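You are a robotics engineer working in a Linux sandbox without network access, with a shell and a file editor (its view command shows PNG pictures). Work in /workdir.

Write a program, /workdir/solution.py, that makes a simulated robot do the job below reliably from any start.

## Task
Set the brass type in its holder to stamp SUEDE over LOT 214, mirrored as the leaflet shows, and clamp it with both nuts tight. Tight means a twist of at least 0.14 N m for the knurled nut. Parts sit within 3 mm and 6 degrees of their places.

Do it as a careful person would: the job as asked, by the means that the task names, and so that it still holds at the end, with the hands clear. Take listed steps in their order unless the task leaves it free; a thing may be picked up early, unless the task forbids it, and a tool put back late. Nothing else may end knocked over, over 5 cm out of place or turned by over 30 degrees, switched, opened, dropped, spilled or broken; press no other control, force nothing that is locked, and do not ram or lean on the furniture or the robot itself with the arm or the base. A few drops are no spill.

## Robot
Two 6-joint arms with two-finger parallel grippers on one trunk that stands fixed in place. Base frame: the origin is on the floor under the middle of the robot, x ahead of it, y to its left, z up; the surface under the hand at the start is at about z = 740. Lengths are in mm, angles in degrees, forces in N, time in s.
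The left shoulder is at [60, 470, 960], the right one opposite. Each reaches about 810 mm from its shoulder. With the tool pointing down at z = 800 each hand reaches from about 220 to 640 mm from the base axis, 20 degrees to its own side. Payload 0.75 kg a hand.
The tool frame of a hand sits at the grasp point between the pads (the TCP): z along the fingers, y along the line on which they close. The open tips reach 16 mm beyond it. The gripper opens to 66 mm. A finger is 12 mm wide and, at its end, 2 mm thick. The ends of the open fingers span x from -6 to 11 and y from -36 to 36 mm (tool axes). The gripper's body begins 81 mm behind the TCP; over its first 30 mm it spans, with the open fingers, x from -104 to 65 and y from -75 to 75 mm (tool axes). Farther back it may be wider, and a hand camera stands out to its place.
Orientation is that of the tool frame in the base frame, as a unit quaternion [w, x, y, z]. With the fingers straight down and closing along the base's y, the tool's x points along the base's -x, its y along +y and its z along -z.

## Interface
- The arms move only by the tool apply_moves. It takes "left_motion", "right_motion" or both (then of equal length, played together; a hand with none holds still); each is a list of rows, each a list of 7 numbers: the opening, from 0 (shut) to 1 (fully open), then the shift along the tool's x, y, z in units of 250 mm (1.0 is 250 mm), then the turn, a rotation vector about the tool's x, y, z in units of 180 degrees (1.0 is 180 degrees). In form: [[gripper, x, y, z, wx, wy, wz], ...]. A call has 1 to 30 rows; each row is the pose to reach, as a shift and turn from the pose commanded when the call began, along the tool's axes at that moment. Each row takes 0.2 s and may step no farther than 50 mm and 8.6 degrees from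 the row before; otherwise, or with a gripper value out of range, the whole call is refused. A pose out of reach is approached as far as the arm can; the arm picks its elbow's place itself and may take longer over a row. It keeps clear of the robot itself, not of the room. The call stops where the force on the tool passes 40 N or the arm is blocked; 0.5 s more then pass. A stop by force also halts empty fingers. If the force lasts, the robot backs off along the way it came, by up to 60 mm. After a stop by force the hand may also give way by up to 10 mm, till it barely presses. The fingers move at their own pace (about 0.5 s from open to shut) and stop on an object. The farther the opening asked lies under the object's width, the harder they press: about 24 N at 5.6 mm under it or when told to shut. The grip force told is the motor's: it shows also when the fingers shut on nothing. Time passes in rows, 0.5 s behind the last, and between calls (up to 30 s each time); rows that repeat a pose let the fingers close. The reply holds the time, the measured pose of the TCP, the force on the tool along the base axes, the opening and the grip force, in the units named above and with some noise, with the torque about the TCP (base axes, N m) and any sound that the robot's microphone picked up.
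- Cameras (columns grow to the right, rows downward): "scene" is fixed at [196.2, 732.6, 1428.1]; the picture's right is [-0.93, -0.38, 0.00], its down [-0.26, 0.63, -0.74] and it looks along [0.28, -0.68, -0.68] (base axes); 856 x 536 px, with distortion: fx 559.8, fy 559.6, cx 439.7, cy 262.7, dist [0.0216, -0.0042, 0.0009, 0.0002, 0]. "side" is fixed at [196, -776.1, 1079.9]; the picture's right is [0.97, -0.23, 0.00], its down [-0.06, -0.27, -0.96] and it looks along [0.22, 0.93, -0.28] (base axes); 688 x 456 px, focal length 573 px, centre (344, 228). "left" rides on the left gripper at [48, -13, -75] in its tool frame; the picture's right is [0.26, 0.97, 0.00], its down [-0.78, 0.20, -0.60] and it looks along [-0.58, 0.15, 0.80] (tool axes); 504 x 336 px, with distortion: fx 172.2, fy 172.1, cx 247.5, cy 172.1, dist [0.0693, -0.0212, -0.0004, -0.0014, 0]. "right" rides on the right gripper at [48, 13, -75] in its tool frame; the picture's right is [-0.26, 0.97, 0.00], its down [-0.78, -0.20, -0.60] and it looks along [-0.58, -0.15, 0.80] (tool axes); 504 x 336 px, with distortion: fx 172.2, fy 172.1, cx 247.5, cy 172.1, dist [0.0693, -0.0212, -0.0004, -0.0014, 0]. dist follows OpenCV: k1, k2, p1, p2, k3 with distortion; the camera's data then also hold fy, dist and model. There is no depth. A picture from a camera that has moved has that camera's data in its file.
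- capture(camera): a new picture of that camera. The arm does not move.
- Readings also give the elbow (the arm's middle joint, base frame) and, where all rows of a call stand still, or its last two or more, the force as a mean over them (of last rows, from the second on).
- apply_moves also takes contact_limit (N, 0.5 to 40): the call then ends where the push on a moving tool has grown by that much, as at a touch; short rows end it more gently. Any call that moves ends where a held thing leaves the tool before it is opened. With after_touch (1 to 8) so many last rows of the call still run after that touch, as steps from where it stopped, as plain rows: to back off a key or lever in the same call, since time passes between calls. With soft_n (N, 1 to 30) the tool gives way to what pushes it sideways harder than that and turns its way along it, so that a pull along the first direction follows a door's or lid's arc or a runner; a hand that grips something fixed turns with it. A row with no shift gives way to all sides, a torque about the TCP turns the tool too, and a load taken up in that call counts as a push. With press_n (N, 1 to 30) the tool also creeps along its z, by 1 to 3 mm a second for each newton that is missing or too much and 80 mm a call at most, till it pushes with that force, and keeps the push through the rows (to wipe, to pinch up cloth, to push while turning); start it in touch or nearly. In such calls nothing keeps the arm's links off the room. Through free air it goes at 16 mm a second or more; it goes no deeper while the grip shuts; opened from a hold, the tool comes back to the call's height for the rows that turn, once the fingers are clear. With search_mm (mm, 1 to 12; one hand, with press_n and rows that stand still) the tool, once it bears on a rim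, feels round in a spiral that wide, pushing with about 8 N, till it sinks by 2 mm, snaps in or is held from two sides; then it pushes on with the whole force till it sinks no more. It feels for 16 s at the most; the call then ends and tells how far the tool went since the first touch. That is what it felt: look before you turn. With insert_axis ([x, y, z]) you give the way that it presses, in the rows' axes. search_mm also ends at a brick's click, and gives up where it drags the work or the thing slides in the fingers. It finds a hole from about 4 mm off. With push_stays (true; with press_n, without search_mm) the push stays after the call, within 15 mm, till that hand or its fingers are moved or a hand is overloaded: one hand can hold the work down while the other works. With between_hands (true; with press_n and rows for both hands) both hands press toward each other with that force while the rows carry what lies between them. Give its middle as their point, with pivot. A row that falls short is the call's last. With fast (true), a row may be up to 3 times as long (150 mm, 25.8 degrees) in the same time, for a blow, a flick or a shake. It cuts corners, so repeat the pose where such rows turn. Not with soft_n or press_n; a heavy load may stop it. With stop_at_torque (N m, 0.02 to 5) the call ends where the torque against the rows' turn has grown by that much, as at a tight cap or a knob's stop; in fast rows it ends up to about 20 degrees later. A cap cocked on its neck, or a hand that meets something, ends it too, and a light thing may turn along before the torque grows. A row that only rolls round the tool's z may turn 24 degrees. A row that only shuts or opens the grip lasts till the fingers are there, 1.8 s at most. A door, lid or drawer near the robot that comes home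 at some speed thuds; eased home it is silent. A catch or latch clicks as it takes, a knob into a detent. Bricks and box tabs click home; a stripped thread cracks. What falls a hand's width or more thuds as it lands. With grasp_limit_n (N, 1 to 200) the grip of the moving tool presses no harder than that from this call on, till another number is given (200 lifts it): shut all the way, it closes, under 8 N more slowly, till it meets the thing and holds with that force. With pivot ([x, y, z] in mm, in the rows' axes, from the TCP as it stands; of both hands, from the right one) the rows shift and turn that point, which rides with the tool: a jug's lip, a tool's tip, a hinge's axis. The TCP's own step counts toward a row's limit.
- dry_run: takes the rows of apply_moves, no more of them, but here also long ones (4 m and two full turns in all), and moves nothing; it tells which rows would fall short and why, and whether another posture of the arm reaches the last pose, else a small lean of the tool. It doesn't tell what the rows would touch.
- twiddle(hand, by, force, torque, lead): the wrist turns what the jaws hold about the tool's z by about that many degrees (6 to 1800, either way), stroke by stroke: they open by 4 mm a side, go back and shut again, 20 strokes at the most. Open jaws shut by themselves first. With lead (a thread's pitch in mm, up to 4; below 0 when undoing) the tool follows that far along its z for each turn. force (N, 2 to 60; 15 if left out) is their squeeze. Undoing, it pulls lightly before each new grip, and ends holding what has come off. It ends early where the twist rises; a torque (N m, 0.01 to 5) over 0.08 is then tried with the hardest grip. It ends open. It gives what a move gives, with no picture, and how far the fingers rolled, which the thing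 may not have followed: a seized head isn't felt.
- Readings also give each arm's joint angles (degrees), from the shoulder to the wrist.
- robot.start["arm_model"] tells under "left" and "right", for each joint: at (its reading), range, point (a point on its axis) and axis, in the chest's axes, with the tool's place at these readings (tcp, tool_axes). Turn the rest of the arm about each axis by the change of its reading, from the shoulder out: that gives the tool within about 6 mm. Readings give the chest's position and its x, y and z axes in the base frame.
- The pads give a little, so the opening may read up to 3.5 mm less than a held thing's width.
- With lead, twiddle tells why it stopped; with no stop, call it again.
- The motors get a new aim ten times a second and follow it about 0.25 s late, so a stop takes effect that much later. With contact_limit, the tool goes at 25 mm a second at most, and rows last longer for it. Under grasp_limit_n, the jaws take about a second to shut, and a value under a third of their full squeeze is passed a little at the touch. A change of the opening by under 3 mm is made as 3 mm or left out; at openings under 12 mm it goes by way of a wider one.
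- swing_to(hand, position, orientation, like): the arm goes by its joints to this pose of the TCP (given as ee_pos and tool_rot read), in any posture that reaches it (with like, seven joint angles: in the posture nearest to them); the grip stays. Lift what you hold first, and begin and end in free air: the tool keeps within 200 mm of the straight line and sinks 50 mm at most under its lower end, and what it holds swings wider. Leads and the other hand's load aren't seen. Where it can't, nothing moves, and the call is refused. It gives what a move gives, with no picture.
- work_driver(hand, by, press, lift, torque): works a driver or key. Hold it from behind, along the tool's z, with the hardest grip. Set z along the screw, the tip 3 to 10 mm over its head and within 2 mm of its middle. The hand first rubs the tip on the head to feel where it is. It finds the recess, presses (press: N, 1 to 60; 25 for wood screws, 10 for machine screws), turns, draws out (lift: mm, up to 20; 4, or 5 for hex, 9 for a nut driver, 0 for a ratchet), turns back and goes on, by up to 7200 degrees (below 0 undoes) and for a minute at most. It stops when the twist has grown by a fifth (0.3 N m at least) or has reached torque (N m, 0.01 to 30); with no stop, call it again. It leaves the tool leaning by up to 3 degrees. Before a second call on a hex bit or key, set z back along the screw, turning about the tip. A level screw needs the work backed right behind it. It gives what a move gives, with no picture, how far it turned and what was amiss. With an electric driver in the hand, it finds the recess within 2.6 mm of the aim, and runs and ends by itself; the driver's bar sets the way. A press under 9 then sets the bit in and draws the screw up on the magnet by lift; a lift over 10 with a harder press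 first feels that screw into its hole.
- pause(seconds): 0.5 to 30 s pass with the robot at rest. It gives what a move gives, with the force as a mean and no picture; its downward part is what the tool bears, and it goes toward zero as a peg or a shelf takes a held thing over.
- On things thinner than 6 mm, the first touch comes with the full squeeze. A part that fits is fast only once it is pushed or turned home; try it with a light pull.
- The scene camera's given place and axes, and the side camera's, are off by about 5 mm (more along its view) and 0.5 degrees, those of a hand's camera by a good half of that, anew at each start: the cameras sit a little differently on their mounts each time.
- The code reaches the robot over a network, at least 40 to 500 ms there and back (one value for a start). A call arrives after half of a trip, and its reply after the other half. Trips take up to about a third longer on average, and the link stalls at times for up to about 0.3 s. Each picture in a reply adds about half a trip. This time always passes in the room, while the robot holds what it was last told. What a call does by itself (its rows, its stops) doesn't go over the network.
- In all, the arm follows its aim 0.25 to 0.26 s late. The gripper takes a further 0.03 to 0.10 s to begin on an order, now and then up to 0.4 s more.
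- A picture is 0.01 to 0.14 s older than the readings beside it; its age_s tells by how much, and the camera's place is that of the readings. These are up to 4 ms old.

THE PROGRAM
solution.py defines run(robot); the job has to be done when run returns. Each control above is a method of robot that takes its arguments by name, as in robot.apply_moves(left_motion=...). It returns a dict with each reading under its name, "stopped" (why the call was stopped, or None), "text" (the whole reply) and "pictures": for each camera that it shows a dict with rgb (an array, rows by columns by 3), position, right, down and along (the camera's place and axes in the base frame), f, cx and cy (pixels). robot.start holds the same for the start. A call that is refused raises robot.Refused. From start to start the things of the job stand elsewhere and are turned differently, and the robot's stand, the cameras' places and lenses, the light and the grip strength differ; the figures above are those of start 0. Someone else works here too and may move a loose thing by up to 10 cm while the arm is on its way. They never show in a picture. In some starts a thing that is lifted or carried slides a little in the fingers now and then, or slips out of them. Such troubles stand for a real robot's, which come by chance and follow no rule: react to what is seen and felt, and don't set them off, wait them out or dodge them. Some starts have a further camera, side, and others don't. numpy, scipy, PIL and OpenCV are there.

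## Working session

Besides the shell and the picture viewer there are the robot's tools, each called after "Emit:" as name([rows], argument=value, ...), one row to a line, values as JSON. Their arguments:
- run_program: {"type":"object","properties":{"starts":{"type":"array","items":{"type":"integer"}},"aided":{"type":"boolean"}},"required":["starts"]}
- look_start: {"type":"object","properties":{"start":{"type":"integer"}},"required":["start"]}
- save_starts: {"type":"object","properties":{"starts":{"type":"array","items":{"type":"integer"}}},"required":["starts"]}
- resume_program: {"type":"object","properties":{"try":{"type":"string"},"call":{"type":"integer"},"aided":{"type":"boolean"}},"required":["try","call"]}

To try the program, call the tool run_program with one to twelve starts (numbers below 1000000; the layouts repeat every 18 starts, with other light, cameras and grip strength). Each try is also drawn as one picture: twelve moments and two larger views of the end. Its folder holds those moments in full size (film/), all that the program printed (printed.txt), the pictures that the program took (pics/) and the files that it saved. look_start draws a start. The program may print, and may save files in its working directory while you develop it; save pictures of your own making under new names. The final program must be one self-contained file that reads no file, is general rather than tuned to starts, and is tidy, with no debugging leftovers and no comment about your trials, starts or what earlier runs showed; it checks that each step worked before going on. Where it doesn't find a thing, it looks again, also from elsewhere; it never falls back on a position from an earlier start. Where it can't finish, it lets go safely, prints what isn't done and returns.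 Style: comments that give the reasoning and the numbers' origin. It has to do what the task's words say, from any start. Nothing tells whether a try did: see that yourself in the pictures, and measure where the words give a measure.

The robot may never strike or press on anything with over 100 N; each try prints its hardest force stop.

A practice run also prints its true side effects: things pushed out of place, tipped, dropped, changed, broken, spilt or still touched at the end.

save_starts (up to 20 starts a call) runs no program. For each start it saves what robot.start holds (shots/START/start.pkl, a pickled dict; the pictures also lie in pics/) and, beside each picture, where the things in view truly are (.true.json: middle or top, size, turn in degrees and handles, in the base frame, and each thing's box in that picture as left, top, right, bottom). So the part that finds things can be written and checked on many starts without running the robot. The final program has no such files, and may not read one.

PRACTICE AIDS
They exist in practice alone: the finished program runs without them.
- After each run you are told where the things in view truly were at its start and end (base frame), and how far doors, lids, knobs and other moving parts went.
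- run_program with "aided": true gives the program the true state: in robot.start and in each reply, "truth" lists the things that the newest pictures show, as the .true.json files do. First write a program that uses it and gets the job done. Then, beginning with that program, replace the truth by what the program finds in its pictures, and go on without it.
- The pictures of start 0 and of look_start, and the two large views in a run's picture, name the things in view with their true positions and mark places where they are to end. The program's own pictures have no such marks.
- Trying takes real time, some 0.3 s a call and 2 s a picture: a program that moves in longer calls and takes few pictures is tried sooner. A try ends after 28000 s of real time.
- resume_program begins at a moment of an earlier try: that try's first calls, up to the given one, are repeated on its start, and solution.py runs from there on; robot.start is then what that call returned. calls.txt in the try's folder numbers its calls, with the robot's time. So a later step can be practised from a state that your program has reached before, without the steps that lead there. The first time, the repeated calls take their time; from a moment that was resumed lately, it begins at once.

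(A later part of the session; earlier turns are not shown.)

```bash
cd /workdir && wc -l src/*.py && cat src/80_job.py
```

```text
   101 src/10_util.py
   202 src/20_camera.py
    43 src/25_hand.py
   342 src/30_arm.py
   191 src/40_shapes.py
    56 src/45_fit.py
   230 src/50_find.py
   107 src/55_layout.py
   400 src/60_bench.py
   200 src/65_plan.py
   233 src/70_handle.py
   458 src/80_job.py
    79 src/dev.py
  2642 total


# ---------------------------------------------------------------- the job

# The leaflet's two lines, with the red stripe toward the setter: each is set from right to left.
LINES = {ROW_Y: ("S", "U", "E", "D", "E"), -ROW_Y: ("L", "O", "T", "spacer", "2", "1", "4")}
SYMMETRIC = ("O", "1", "spacer", "bar")         # the same after a half turn
GLYPH_TOP = 13 + FACE - POCKET_DEPTH            # heights over the holder's top
NUT_HOME, NUT_ON_TIP = BAR_HEIGHT + NUT_HEIGHT / 2, 16.3
PITCH = 1.0
ON_STUD = (0.3, 0.3, 2, 1, 1, 0.01)             # how far a nut's pose there may be off
# Over the 0.14 N m asked by the reading's friction and twice its scatter, and under the 0.3 at
# which weak pads begin to roll round a nut. Past its seat a nut takes 0.015 N m more for each
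# degree, so a last turn of 6 degrees adds up to 0.09.
TIGHT, RESERVE = 0.23, 6
# Places to try in turn (mm) where a hole does not find its stud at once.
FEELING = [0 * Z] + [about(Z, 135 * k) @ X * (0.6 + 0.08 * k) for k in range(8)]


class Job(Handler):

    def __init__(self, robot):
        super().__init__(robot)
        self.placed = {}        # the thing last put at each place of the holder

    def at_place(self, place):
        thing = self.placed.get(place)
        return thing if thing in self.fitted else None

    def fit(self, place, thing):
        self.placed[place] = thing
        self.fitted.append(thing)
        return thing

    def find(self, name):
        """A loose thing by its name. Type that lies with its face hidden is stood up and read."""
        kind, searched = "type" if name in SORTS else name, False
        while not (things := [thing for thing in self.loose if thing.name == name]):
            unread = [thing for thing in self.loose if thing.name == kind]
            if unread:
                likeliest = min(unread, key=lambda thing: abs(np.ptp(thing.shape.corners[:, 0]) - WIDTH[name]))
                self.put_down(self.fetch(likeliest, []))
            elif searched:
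                raise Trouble(f"no {name} was found")
            else:
                searched = True
                self.search_everywhere(kind)
        return min(things, key=lambda thing: self.holder.beside(thing.at[:2]) > 0)      # first off the holder

    # ---- a load over its seat, which is a pose in the holder's axes

    def tool_for(self, seat, shift):
        return self.holder.T @ shifted(seat, shift) @ inv(self.held.T)

    def offset(self, seat):
        return (self.local(self.active.tool @ self.held.T) - seat)[:3, 3]

    def bring(self, thing, goals, aside=0, lean_cost=1.0):
        """Carries a thing to above one of the goals, or to that far aside; returns that goal."""
        if thing.name in SYMMETRIC:
            goals = [goal @ pose(R=about(Z, half)) for goal in goals for half in (0, 180)]
        goal = self.local(self.fetch(thing, [self.holder.T @ goal for goal in goals], lean_cost).target)
        arm = self.active
        self.travel(arm, self.hover(arm, self.tool_for(goal, aside), arm.gap))
        self.check_both()
        return goal

    def check_both(self):
        view = self.active.look()
        if not self.check_load(view):
            raise Trouble(f"the {self.held.name} does not sit well in the fingers")
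        self.check_holder([view])

    def look_over(self, seat, shift):
        """A last look at load and holder from nearly the final posture, where the arm's errors
        are the same."""
        arm = self.active
        goal = self.tool_for(seat, shift)
        arm.approach(goal, Z * max((arm.tool - goal)[2, 3] - 4, 7), learning=0.5)
        self.check_both()

    # ---- the type

    @staticmethod
    def seat_of(y, index):
        """The rows are 1.4 mm shorter than their pockets; each piece is pushed to the right."""
        *before, name = LINES[y][:index + 1]
        x = POCKET_END - sum(WIDTH[other] for other in before) - WIDTH[name] / 2
        return pose([x, y, -POCKET_DEPTH - SHAPES[name].corners[:, 2].min()])

    def clear_holder(self, y, index):
        """Takes off what has fallen onto the holder, and what stands in the row after a gap."""
        for thing in filter(None, (self.at_place((y, later)) for later in range(index, len(LINES[y])))):
            self.fitted.remove(thing)
            self.loose.append(thing)
        while strays := [thing for thing in self.loose
                         if thing.name != "bar" and self.holder.beside(thing.at[:2]) < 0]:
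            self.put_down(self.fetch(min(strays, key=lambda thing: self.local(thing.T)[0, 3]), []))

    def set_piece(self, y, index):
        """A piece comes down 6 mm clear of its neighbour and is then slid up to it. The last one
        has no such room: it closes up the row while over the rim, and slides down the neighbour."""
        self.clear_holder(y, index)
        name, seat, outward = LINES[y][index], self.seat_of(y, index), np.sign(y) * Y
        last = index == len(LINES[y]) - 1
        short = index and (self.local(self.at_place((y, index - 1)).T) - self.seat_of(y, index - 1))[0, 3]
        clear = (min(short, 0) - 6) * X
        goal = self.bring(self.find(name), [shifted(seat, 4.5 * Z if last else clear + X)], clear if last else -X)
        seat, arm = pose(seat[:3, 3], goal[:3, :3]), self.active
        along = self.holder.T[:3, 0] * last
        down = along / 3 - Z

        for tries, across in enumerate(2 * (0.1, 0.7, -0.5, 0.1, 1.3, -1.1)):
            if tries % 3 == 0:
                self.look_over(seat, clear + (POCKET_DEPTH + 4) * Z)
            shift = across * outward + ((0.7 + 0.3 * tries) * X if last else clear)
            over = self.tool_for(seat, shift + (POCKET_DEPTH + 2) * Z)
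            arm.settle(over, -6 * down, 0.6 if last else 0.8, 1.2, against=along)
            start = self.offset(seat)  # DEV
            arm.nudge(shifted(over, 8 * down))
            say('  over', start, 'down', self.offset(seat), 'trim', arm.trim)  # DEV
            if self.offset(seat)[2] < POCKET_DEPTH - 2.5:
                break
        else:
            raise Trouble(f"the {name} does not go into its pocket")
        # Onto the floor, up to its neighbour, and out to the wall to leave the bar the most room.
        for depth in (1.5, 3.5):
            arm.nudge(self.tool_for(seat, 1.5 * X + 2 * outward - depth * Z))
            say('  slid', self.offset(seat))  # DEV
            if self.offset(seat)[2] < 1.5:
                break
        if self.offset(seat)[2] > POCKET_DEPTH - 2.5:
            raise Trouble(f"the {name} does not stay in its pocket")
        short = min(self.offset(seat)[0], 0)
        self.fit((y, index), self.let_go()).T = self.holder.T @ shifted(seat, short * X)
        for earlier in range(index):
            thing = self.at_place((y, earlier))
            thing.T = pose(apply(self.holder.T, self.seat_of(y, earlier)[:3, 3]), thing.T[:3, :3])
        self.check_pieces([arm.look()], [(y, index)])

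    def check_pieces(self, views, places):
        """Raises Lost for a piece that also further pictures do not show well seated."""
        self.check_holder(views)
        for place in places:
            thing, shown = self.at_place(place), views
            while not self.well_seated(shown, thing, self.seat_of(*place)):
                if len(shown) > len(views) + 2:
                    raise Lost(thing)
                shown = self.look_round(thing.at, 110, 1, shown)

    def well_seated(self, views, thing, seat):
        views = [self.screened(view, thing) for view in views]
        T, score = refine(views, thing.shape, thing.T, (2, 1, 1, 2, 2, 3))
        there = score > 0.15 if thing.name == "spacer" else glyph_match(views, thing.name, T) > 0.75
        miss = self.local(T) @ inv(seat)
        say('  seated', thing.name, (self.local(T) - seat)[:3, 3], round(tilt(miss), 1), round(wrap(yaw(miss), 180), 1), round(score, 2), thing.name != 'spacer' and round(glyph_match(views, thing.name, T), 2), len(views))  # DEV
        # Until its row is closed up, a piece may stand some way short of its seat.
        if there and (abs((self.local(T) - seat)[:3, 3] + 3 * X) < [5.5, 1.8, 1.8]).all() and max(
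                tilt(miss), abs(wrap(yaw(miss), 180))) < 5:
            thing.T = T
            return True
        return False

    def set_next_piece(self):
        """True when none is lacking and pictures from three sides show them all well seated."""
        places = [(y, index) for y, names in LINES.items() for index in range(len(names))]
        for place in places:
            if not self.at_place(place):
                say('PIECE', LINES[place[0]][place[1]]); checkpoint(self, f'piece{places.index(place)}')  # DEV
                self.set_piece(*place)
                return False
        self.check_pieces(self.look_round(self.holder.at, 120, 3), places)
        return True

    def set_type(self):
        if not any(self.insist(self.set_next_piece) for _ in range(40)):
            raise Trouble("the type does not stay in its place")

    # ---- the bar

    def measure_bar(self, bar, guesses):
        """Fits the bar to two close pictures of each end, starting from the best of the guesses.
        Each is also tried further along, where one side of a hole passes for the other."""
        views = [view for x in (STUD_X, -STUD_X) for view in self.look_round(apply(bar.T, x * X), 110, 2)]
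        screened = [self.screened(view, bar) for view in views]

        def best(shape, poses, freedom):
            return max((refine(screened, shape, T @ pose(along * X), freedom)
                        for T in poses for along in (0, -7, 7, -14, 14)), key=lambda fit: fit[1])

        flat, score = best(SHAPES["bar"], guesses, (3, 3, 1, 2, 1, 3))
        # It may also have rolled onto an edge.
        grounds = [pose([*bar.at[:2], z], about(Z, yaw(bar.T))) for z in self.grounds(bar.at[:2])[:2]]
        upright, rival = best(ON_EDGE, [T @ pose([0, y, -ON_EDGE.parts[0].z0]) for T in grounds for y in (-8, 0, 8)],
                              (3, 3, 0.2, 8, 0.2, 3))
        T = upright if rival > max(score, SURE) else flat  # DEV
        say('  bar', apply(self.local(T), [[82, 0, 0], [-82, 0, 0]]).ravel(), round(score, 2), 'edge', round(rival, 2), 'roll', round(deg(self.local(T)[2, 1])), truth_miss(self, 'bar', T))  # DEV
        if rival > max(score, SURE):
            bar.T, bar.shape = upright, ON_EDGE
        elif score > max(rival, 0.3):
            bar.T, bar.shape = flat, SHAPES["bar"]
        else:
            raise Lost(bar)
        if bar in self.fitted:
            seen = bar.T
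            self.check_holder(views)
            bar.T = seen

    def topple_bar(self, bar):
        """Lays a bar flat that stands on its edge: it is let go on a free spot, leaning twice as
        far as it can stand."""
        self.forget(bar)
        self.loose.append(bar)
        self.search(self.release_at(self.fetch(bar, self.resting_poses(bar, [about(X, 27) @ Z]))))

    def drop_bar(self, bar):
        """The fingers have to stay above the glyphs, so the bar falls the last bit onto its studs."""
        seat = self.bring(bar, [pose([0, 0, 32])])
        arm = self.active
        points = np.vstack([finger_points(arm.gap + RELEASE, [0]).reshape(-1, 3), self.load_points()])
        lowest = apply(self.local(self.tool_for(seat, 0)), points)[:, 2].min()
        height = (GLYPH_TOP + 1.2 - lowest) * Z
        self.look_over(seat, height + 2 * Z)
        arm.settle(self.tool_for(seat, height), 6 * Z, 0.4, 0.7, hold=12)       # hold: let it creep first
        say('  drop from', self.offset(seat) + [0, 0, 32], 'line', round(deg(arm.tool[2, 1]))); checkpoint(self, 'drop')  # DEV
        self.fit("bar", self.let_go())

    def guide_bar(self, bar, holes):
        """Takes the bar by its higher end, beyond the type, and feels it onto its studs."""
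        high = np.argmax(holes[:, 2])
        # Over its studs and with no roll, it keeps only its slope.
        straight = pose([0, 0, holes[:, 2].mean()], turn(Y * (holes[1, 2] - holes[0, 2]) / 2 / STUD_X)
                        @ about(Z, 180 * (holes[0, 0] < 0)))
        fall = min(holes[high, 2] - BAR_HEIGHT / 2, 12)
        lower = self.holder.T @ shifted(straight, -min(fall - BAR_HEIGHT / 2, 8) * Z)
        move = Planner(self, bar, bar_pinches((68, -68)[high], 15), [lower]).first_move()
        if not move:
            raise Lost(bar, "cannot be taken by its end")
        arm, T = move.arm, self.grasp(bar, move)
        if T is None:
            return
        start = arm.tool
        for shift in FEELING:
            over = self.holder.T @ shifted(straight, shift + Z) @ inv(T)
            arm.approach(over, 4 * Z)
            arm.nudge(shifted(over, -fall * Z))
            say('  guided', (self.local(arm.tool) - self.local(over))[:3, 3] + shift + Z, fall)  # DEV
            if (start - arm.tool)[2, 3] > fall - 4:
                break
        self.let_go()

    def advance_bar(self):
        """One step toward its seat, after a look at how the bar lies; True once it is down."""
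        bar = self.at_place("bar") or self.find("bar")
        holes = apply(self.local(bar.T), [STUD_X * X, -STUD_X * X])
        if bar in self.loose and (abs(holes[:, :2]) < [STUD_X + 12, 8]).all():
            self.loose.remove(self.fit("bar", bar))         # it lies between the rows already
        guesses = [bar.T]
        if bar in self.fitted:
            # Each end lies on the holder, on its stud's tip or on the type; or one edge on each of those two.
            heights = np.array([0, STUD_HEIGHT, GLYPH_TOP + 1]) + BAR_HEIGHT / 2
            seats = [pose([0, 0, (a + b) / 2], turn(Y * (b - a) / 2 / STUD_X))
                     for a, b in itertools.product(heights, repeat=2)]
            seats += [pose([0, 7 * side, 19], about(X, 17 * side)) for side in (1, -1)]
            guesses = [self.holder.T @ seat for seat in seats]
        self.measure_bar(bar, guesses)
        holes = apply(self.local(bar.T), [STUD_X * X, -STUD_X * X])
        if bar.shape is ON_EDGE:
            self.topple_bar(bar)
        elif bar in self.loose:
            self.drop_bar(bar)
        elif holes[:, 2].max() > BAR_HEIGHT / 2 + 3.5:      # the heights scatter by 1 mm
            self.guide_bar(bar, holes)
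        else:
            self.travel_z = TRAVEL_Z
            return True
        return False

    def set_bar(self):
        if not any(self.insist(self.advance_bar) for _ in range(25)):
            raise Trouble("the bar does not go down over its studs")

    # ---- the nuts

    def search(self, thing):
        """A nut that was lost at a stud may well sit on it, and is then turned on from there."""
        where = self.local(thing.T)[:2, 3]
        x = np.copysign(STUD_X, where[0])
        if thing.name == "nut" and norm(where - [x, 0]) < 15 and self.at_place(x) in (None, thing):
            self.forget(thing)
            nut = Thing("nut", self.holder.T @ pose([x, 0, NUT_ON_TIP]))
            views = [self.screened(view, nut) for view in self.look_round(nut.at, 110, 3)]
            nut.T, score = max((refine(views, nut.shape, shifted(nut.T, -down * Z), ON_STUD, (4, 3, 2, 2))
                                for down in np.linspace(0, NUT_ON_TIP - NUT_HOME, 3)), key=lambda fit: fit[1])
            say('  on stud?', self.local(nut.T)[:3, 3], round(score, 2))  # DEV
            if score > SURE and looks_like(views, nut):
                self.fit(x, nut)
                return
        super().search(thing)

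    def start_nut(self, x):
        """Sets a nut on the stud's tip, into whose chamfer it sinks by 2.5 mm, and turns it on."""
        seat = self.bring(self.find("nut"), [pose([x, 0, NUT_ON_TIP], about(Z, degrees) @ about(X, flip))
                                             for degrees in range(0, 360, 20) for flip in (0, 180)],
                          lean_cost=30)
        arm, landings, veer = self.active, [], 0 * Z
        for tries, shift in enumerate(FEELING):
            if tries % 3 == 0:
                self.look_over(seat, 6 * Z)
            # A stretched arm veers aside as it presses; the middle of that way is aimed.
            arm.settle(self.tool_for(seat, shift - veer / 2 + 4 * Z), 6 * Z, 0.4, 0.9)
            over = self.offset(seat)
            # Seen nearly along its axis, a nut may seem to have slid when it has not.
            arm.nudge(self.tool_for(seat, shift - veer / 2 - (2 + self.slid) * Z))
            veer = veer + ((self.offset(seat) - over) * [1, 1, 0] - veer) / (tries + 1)
            say('  over', over, 'down', self.offset(seat))  # DEV
            landings.append(self.offset(seat)[2] + self.slid)
            if landings[-1] < max(1.1, max(landings) - 2):
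                break
        else:
            raise Trouble("the nut does not find its stud")
        self.held = None
        nut = self.fit(x, Thing("nut", self.holder.T @ pose([x, 0, NUT_ON_TIP])))
        rolls = self.free_rolls(arm, arm.joints_for(arm.tool), nut)
        if rolls[0] - 10 < deg(arm.q[5]) < rolls[1]:
            arm.spin(rolls[1] - deg(arm.q[5]), stop_at_torque=0.2, touching=True)
        arm.grip(NUT + RELEASE + 1)

    def free_rolls(self, arm, q, nut):
        """The widest range of the wrist's roll in which the hand is clear and its pads stay
        within 7 degrees of upright."""
        rolls = np.arange(-160, 161, 4)
        poses = np.array([arm.tool_at(np.r_[q[:5], rad(roll)]) for roll in rolls])
        free = ((arm.slack(poses) > -3) & (abs(poses[:, 2, 1]) < np.sin(rad(7)))
                & (self.room(poses, NUT + RELEASE + 1, [nut, self.at_place("bar")]) > 1))
        runs, _ = ndimage.label(free)
        widest = rolls[runs == np.argmax(np.bincount(runs, free))]
        return (widest[0], widest[-1]) if free.any() else (0, 0)

    def stroke_for(self, nut, arms):
        """The arm, the tool's pose at the start of a stroke and the stroke's length in degrees.
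        The tool's axis goes through the nut, and leans as little as leaves the elbow well bent."""
        tips = finger_points(NUT, [0]).reshape(-1, 3)
        for lean, arm in sorted(itertools.product(range(33), arms),
                                key=lambda option: option[0] + 2.5 * (option[1] is not self.active)):
            outward = unit((nut.at - arm.shoulder) * [1, 1, 0])
            T = pose(nut.at, about(np.cross(outward, Z), lean) @ from_above(np.cross(Z, outward)))
            q = arm.joints_for(T @ pose((2 - TIP) * Z))
            if q[2] > rad(47) and (q[:5] > LOWEST[:5]).all() and (q[:5] < HIGHEST[:5]).all():
                first, last = self.free_rolls(arm, q, nut)
                if last - first > 15:
                    # The fingertips go down to the nut's underside, but stay 2 mm above the bar.
                    poses = [arm.tool_at(np.r_[q[:5], rad(roll)]) for roll in np.linspace(first, last, 9)]
                    lowest = min(apply(self.local(T), tips)[:, 2].min() for T in poses)
                    deeper = min(lowest - BAR_HEIGHT - 2, NUT_HEIGHT / 2 - 3)
                    return arm, poses[0] @ pose(deeper * Z), last - first
        raise Trouble("the nut cannot be reached")

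    def measure_nut(self, view, nut):
        """Its height over the holder, to about 0.5 mm."""
        self.check_holder([view])
        T, score = refine([view], nut.shape, nut.T, ON_STUD)
        say('  nut', self.local(T)[:3, 3], round(score, 2), truth_miss(self, 'nut', T))  # DEV
        if score < 0.2 or not looks_like([view], nut):
            raise Lost(nut)
        return self.local(T)[2, 3]

    def tighten(self, arm, stroke):
        """Turns in small steps until the twist says tight (True) or the stroke is used up.

        Leaning pads also rub up and down the nut, which reads as up to 0.01 N m for each degree
        of lean; so they have to show a higher twist, over more steps.
        """
        lean = 180 - tilt(arm.tool)
        count = min(3 + int(lean / 3), 10)
        twists = [0] * count
        while stroke > 0:
            step = 2 if twists[-1] > 0.1 else 7
            arm.spin(step)
            stroke -= step
            twists.append(arm.twist)
            if np.mean(twists[-count:]) > TIGHT + 0.002 * lean:
                say('  twists', np.array(twists[-12:]), arm.gap)  # DEV
                with contextlib.suppress(Trouble):      # the pads may come off a nut this tight
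                    arm.spin(RESERVE)
                say('  reserve', round(arm.twist, 2), arm.gap, arm.reply["stopped"])  # DEV
                return True
        say('  twists', round(np.mean(twists[count:]), 2), round(max(twists), 2), arm.gap)  # DEV
        return False

    def turn_nut(self, x, rolled):
        """One stroke; returns its length in degrees, or 0 once the nut is tight."""
        if not self.at_place(x):
            self.start_nut(x)
        nut = self.at_place(x)
        arm, start, stroke = self.stroke_for(nut, self.arms)
        if arm is self.active and norm((arm.tool - start)[:3, 3]) < 9 and arm.tool[:3, 2] @ start[:3, 2] > 0.998:
            arm.nudge(arm.tool @ pose(-5 * Z), 3)
            arm.spin(deg(arm.joints_for(start) - arm.q)[5])
        else:
            self.let_go()
            self.travel(arm, self.hover(arm, start @ pose(-20 * Z)), NUT + RELEASE + 1)
            self.check_holder([arm.look()])
            arm.approach(self.stroke_for(nut, [arm])[1] @ pose(-4 * Z), -16 * start[:3, 2], learning=0.5)
        # Flush with the stud's tip, a nut looks too high; the turns so far tell better.
        height = min(self.measure_nut(arm.look(), nut), self.local(nut.T)[2, 3] + 0.2)
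        nut.T = self.holder.T @ pose([x, 0, max(height, NUT_HOME)])
        _, start, stroke = self.stroke_for(nut, [arm])
        arm.settle(start, -5 * start[:3, 2], 0.8, 1.0, hold=6)
        arm.grip(0)
        say('  stroke', arm.name, 'lean', round(180 - tilt(arm.tool)), stroke, 'gap', arm.gap, apply(self.local(arm.tool), TIP * Z) - x * X)  # DEV
        if not NUT - 4.5 < arm.gap < NUT + 1:
            raise Trouble("the fingers missed the nut")
        # Quickly while it is surely off the bar, then feeling for the twist.
        quick = np.clip((height - NUT_HOME - 0.9) / PITCH * 360, 0, stroke)
        if quick > 0:
            quick = arm.spin(quick, stop_at_torque=0.2, touching=True)
        tight = quick < stroke and self.tighten(arm, stroke - quick)
        arm.grip(NUT + RELEASE + 1)
        nut.T = self.holder.T @ pose([x, 0, max(height - stroke / 360 * PITCH, NUT_HOME)])
        if not (tight or rolled):
            return stroke
        if self.measure_nut(arm.look(), nut) > NUT_HOME + 1.5:
            raise Trouble("a nut binds before it meets the bar")
        self.let_go()
        return 0

    def set_nut(self, x):
        """Weak pads may roll round a seated nut before the twist says tight. That too takes over
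        0.2 N m, and it is certain once they have gone round twice with the nut down on the bar."""
        total = seated = 0
        while stroke := self.insist(self.turn_nut, x, seated > 720):
            total += stroke
            seated = (seated + stroke) * (self.local(self.placed[x].T)[2, 3] < NUT_HOME + 0.1)
            if total > 2 * 360 * (NUT_ON_TIP - NUT_HOME) / PITCH:
                raise Trouble("a nut does not get tight")


def run(robot):
    job = Job(robot)
    steps = [("finding the parts", lambda: job.insist(job.survey)),
             ("setting the type", job.set_type),
             ("laying on the bar", job.set_bar),
             ("tightening the first nut", lambda: job.set_nut(STUD_X)),
             ("tightening the second nut", lambda: job.set_nut(-STUD_X))]
    try:
        while steps:
            say('STEP', steps[0][0]); job.layout and checkpoint(job, steps[0][0])  # DEV
            steps[0][1]()
            steps.pop(0)
    except Exception as trouble:        # whatever went wrong, the hand still has to let go safely
        say(traceback.format_exc())  # DEV
        print(f"Not done: {', '.join(name for name, _ in steps)} ({trouble}).")
    job.astray.clear()
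    try:
        job.insist(job.stand_back)
    except Exception as trouble:
        print(f"The hand could not be taken clear ({trouble}).")
```

```bash
cd /workdir; cat exp45.py exp30.py exp44.py mkres.py build.sh sb.sh
```

```text
def main(spy):
    now=spy.start; spy.start=pickle.load(open(f'/workdir/shots/{START}/start.pkl','rb'))
    b=Job(spy)
    for a in b.arms:
        a.take(now); a.command=a.nominal(a.q-a.band(a.q).mean(0))
    global STOCK
    full=STOCK; STOCK={}; b.survey(); STOCK=full
    for y,names in LINES.items():
        for i,n in enumerate(names): b.fit((y,i),Thing(n,b.holder.T@b.seat_of(y,i)))
    b.origin=np.eye(4); b.fit('bar',Thing('bar',b.holder.T@pose([0,0,2.5])))
    for x in (STUD_X,-STUD_X): b.fit(x,Thing('nut',b.holder.T@pose([x,0,NUT_HOME+0.5])))
    checkpoint(b,'surveyed')
    for x in (STUD_X,-STUD_X):
        nut=b.at_place(x); V=b.look_round(nut.at,110,3); b.check_holder(V)
        T,s=refine([b.screened(v,nut) for v in V],nut.shape,nut.T,ON_STUD); say('NUT',x,b.local(T)[:3,3],round(s,2))
    tighten=b.tighten
    def probe(arm,stroke):
        tw=[]
        for k in range(int(stroke/7)):
            arm.spin(7 if not tw or tw[-1]<0.12 else 3); tw.append(arm.twist)
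            if len(tw)>3 and np.mean(tw[-4:])>0.33: say('PROBE tight',np.array(tw),'lean',180-tilt(arm.tool)); return True
        say('PROBE',np.array(tw),'lean',180-tilt(arm.tool)); return False
    b.tighten=probe
    for k in range(4):
        b.at_place(STUD_X).T=b.holder.T@pose([STUD_X,0,NUT_HOME+0.5])
        if not b.insist(b.turn_nut,STUD_X,False): break
    b.insist(b.stand_back)
def main(spy):
    b=restore(spy,STATE)
    for a in b.arms:
        if a is b.active: a.resync()
    steps=[("setting the type", b.set_type),("laying on the bar", b.set_bar),
           ("tightening the first nut", lambda: b.set_nut(STUD_X)),("tightening the second nut", lambda: b.set_nut(-STUD_X))]
    for name,f in steps[FIRST:LAST]:
        say('STEP',name); checkpoint(b,name); f()
    b.insist(b.stand_back)
def main(spy):
    now=spy.start; spy.start=pickle.load(open(f'/workdir/shots/{START}/start.pkl','rb'))
    b=Job(spy)
    for a in b.arms:
        a.take(now); a.command=a.nominal(a.q-a.band(a.q).mean(0))
    a=min(b.arms,key=lambda a:a.tool[2,3]); a.resync(); a.line(shifted(a.tool,60*Z),OPEN)
    ts=b.take_stock
    def take_stock(*a,**k):
        if not b.fitted:
            for y,i in [(y,i) for y,names in LINES.items() for i in range(len(names))][:DONE]: b.fit((y,i),Thing(LINES[y][i],b.holder.T@b.seat_of(y,i)))
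            b.origin=np.eye(4)
        return ts(*a,**k)
    b.take_stock=take_stock; b.survey(); del b.take_stock
    for t in b.loose: say(t.name,t.at,round(tilt(t.T)),round(t.score,2),np.ptp(t.shape.corners,axis=0),t.T[2,:3],truth_miss(b,t.name,t.T))
    say('STEP'); checkpoint(b,'surveyed')
    try: b.insist(b.set_next_piece)
    finally: b.astray.clear(); checkpoint(b,'end'); b.insist(b.stand_back)
# mkres.py RUN key -> res.py with the embedded checkpoint
exec(open('/workdir/lib.py').read()); import base64,zlib
d,V=load(sys.argv[1],0,0); s=d['dump'][sys.argv[2]]
if isinstance(s,tuple):
    call,st,name,cmd,H=s; b=bench_of(dict(d,dump=dict(state=st)))
    for a in b.arms:
        a.take(d['log'][call][2]); a.forget_command()
        if a.name==name:
            v=[v for v in V if v.call<=call][-1]; a.command=cmd; a.opening=0; a.drift=(v.T@inv(a.camera)-a.tool_at(v.q))[:3,3]
    for a,bi in zip(b.arms,st['bias']): a.bias=bi
    s=dict(st,call=call,held=dict(name='nut',T=H,score=1),active=name,more={},arms=[{k:v for k,v in a.__dict__.items() if k not in('robot','reply')} for a in b.arms])
open('res.py','w').write(f"import base64,zlib\nSTATE=pickle.loads(zlib.decompress(base64.b64decode({base64.b64encode(zlib.compress(pickle.dumps(s)))!r})))\n"); print('call',s['call'])
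#!/bin/bash
# build.sh [exp.py ...]: development build; build.sh final: the plain program
cd /workdir
if [ "$1" = final ]; then cat src/[0-9]*.py | grep -v '# DEV$' > solution.py; else cat src/[0-9]*.py src/dev.py "$@" > solution.py; fi
python3 -m py_compile solution.py
#!/bin/bash
d=$(ls -d /workdir/runs/* | tail -1); grep -vE "  holder|slide" $d/say.txt | sed 's/  */ /g; s/\[ /[/g' | cut -c1-150 | tail -${1:-40}
```

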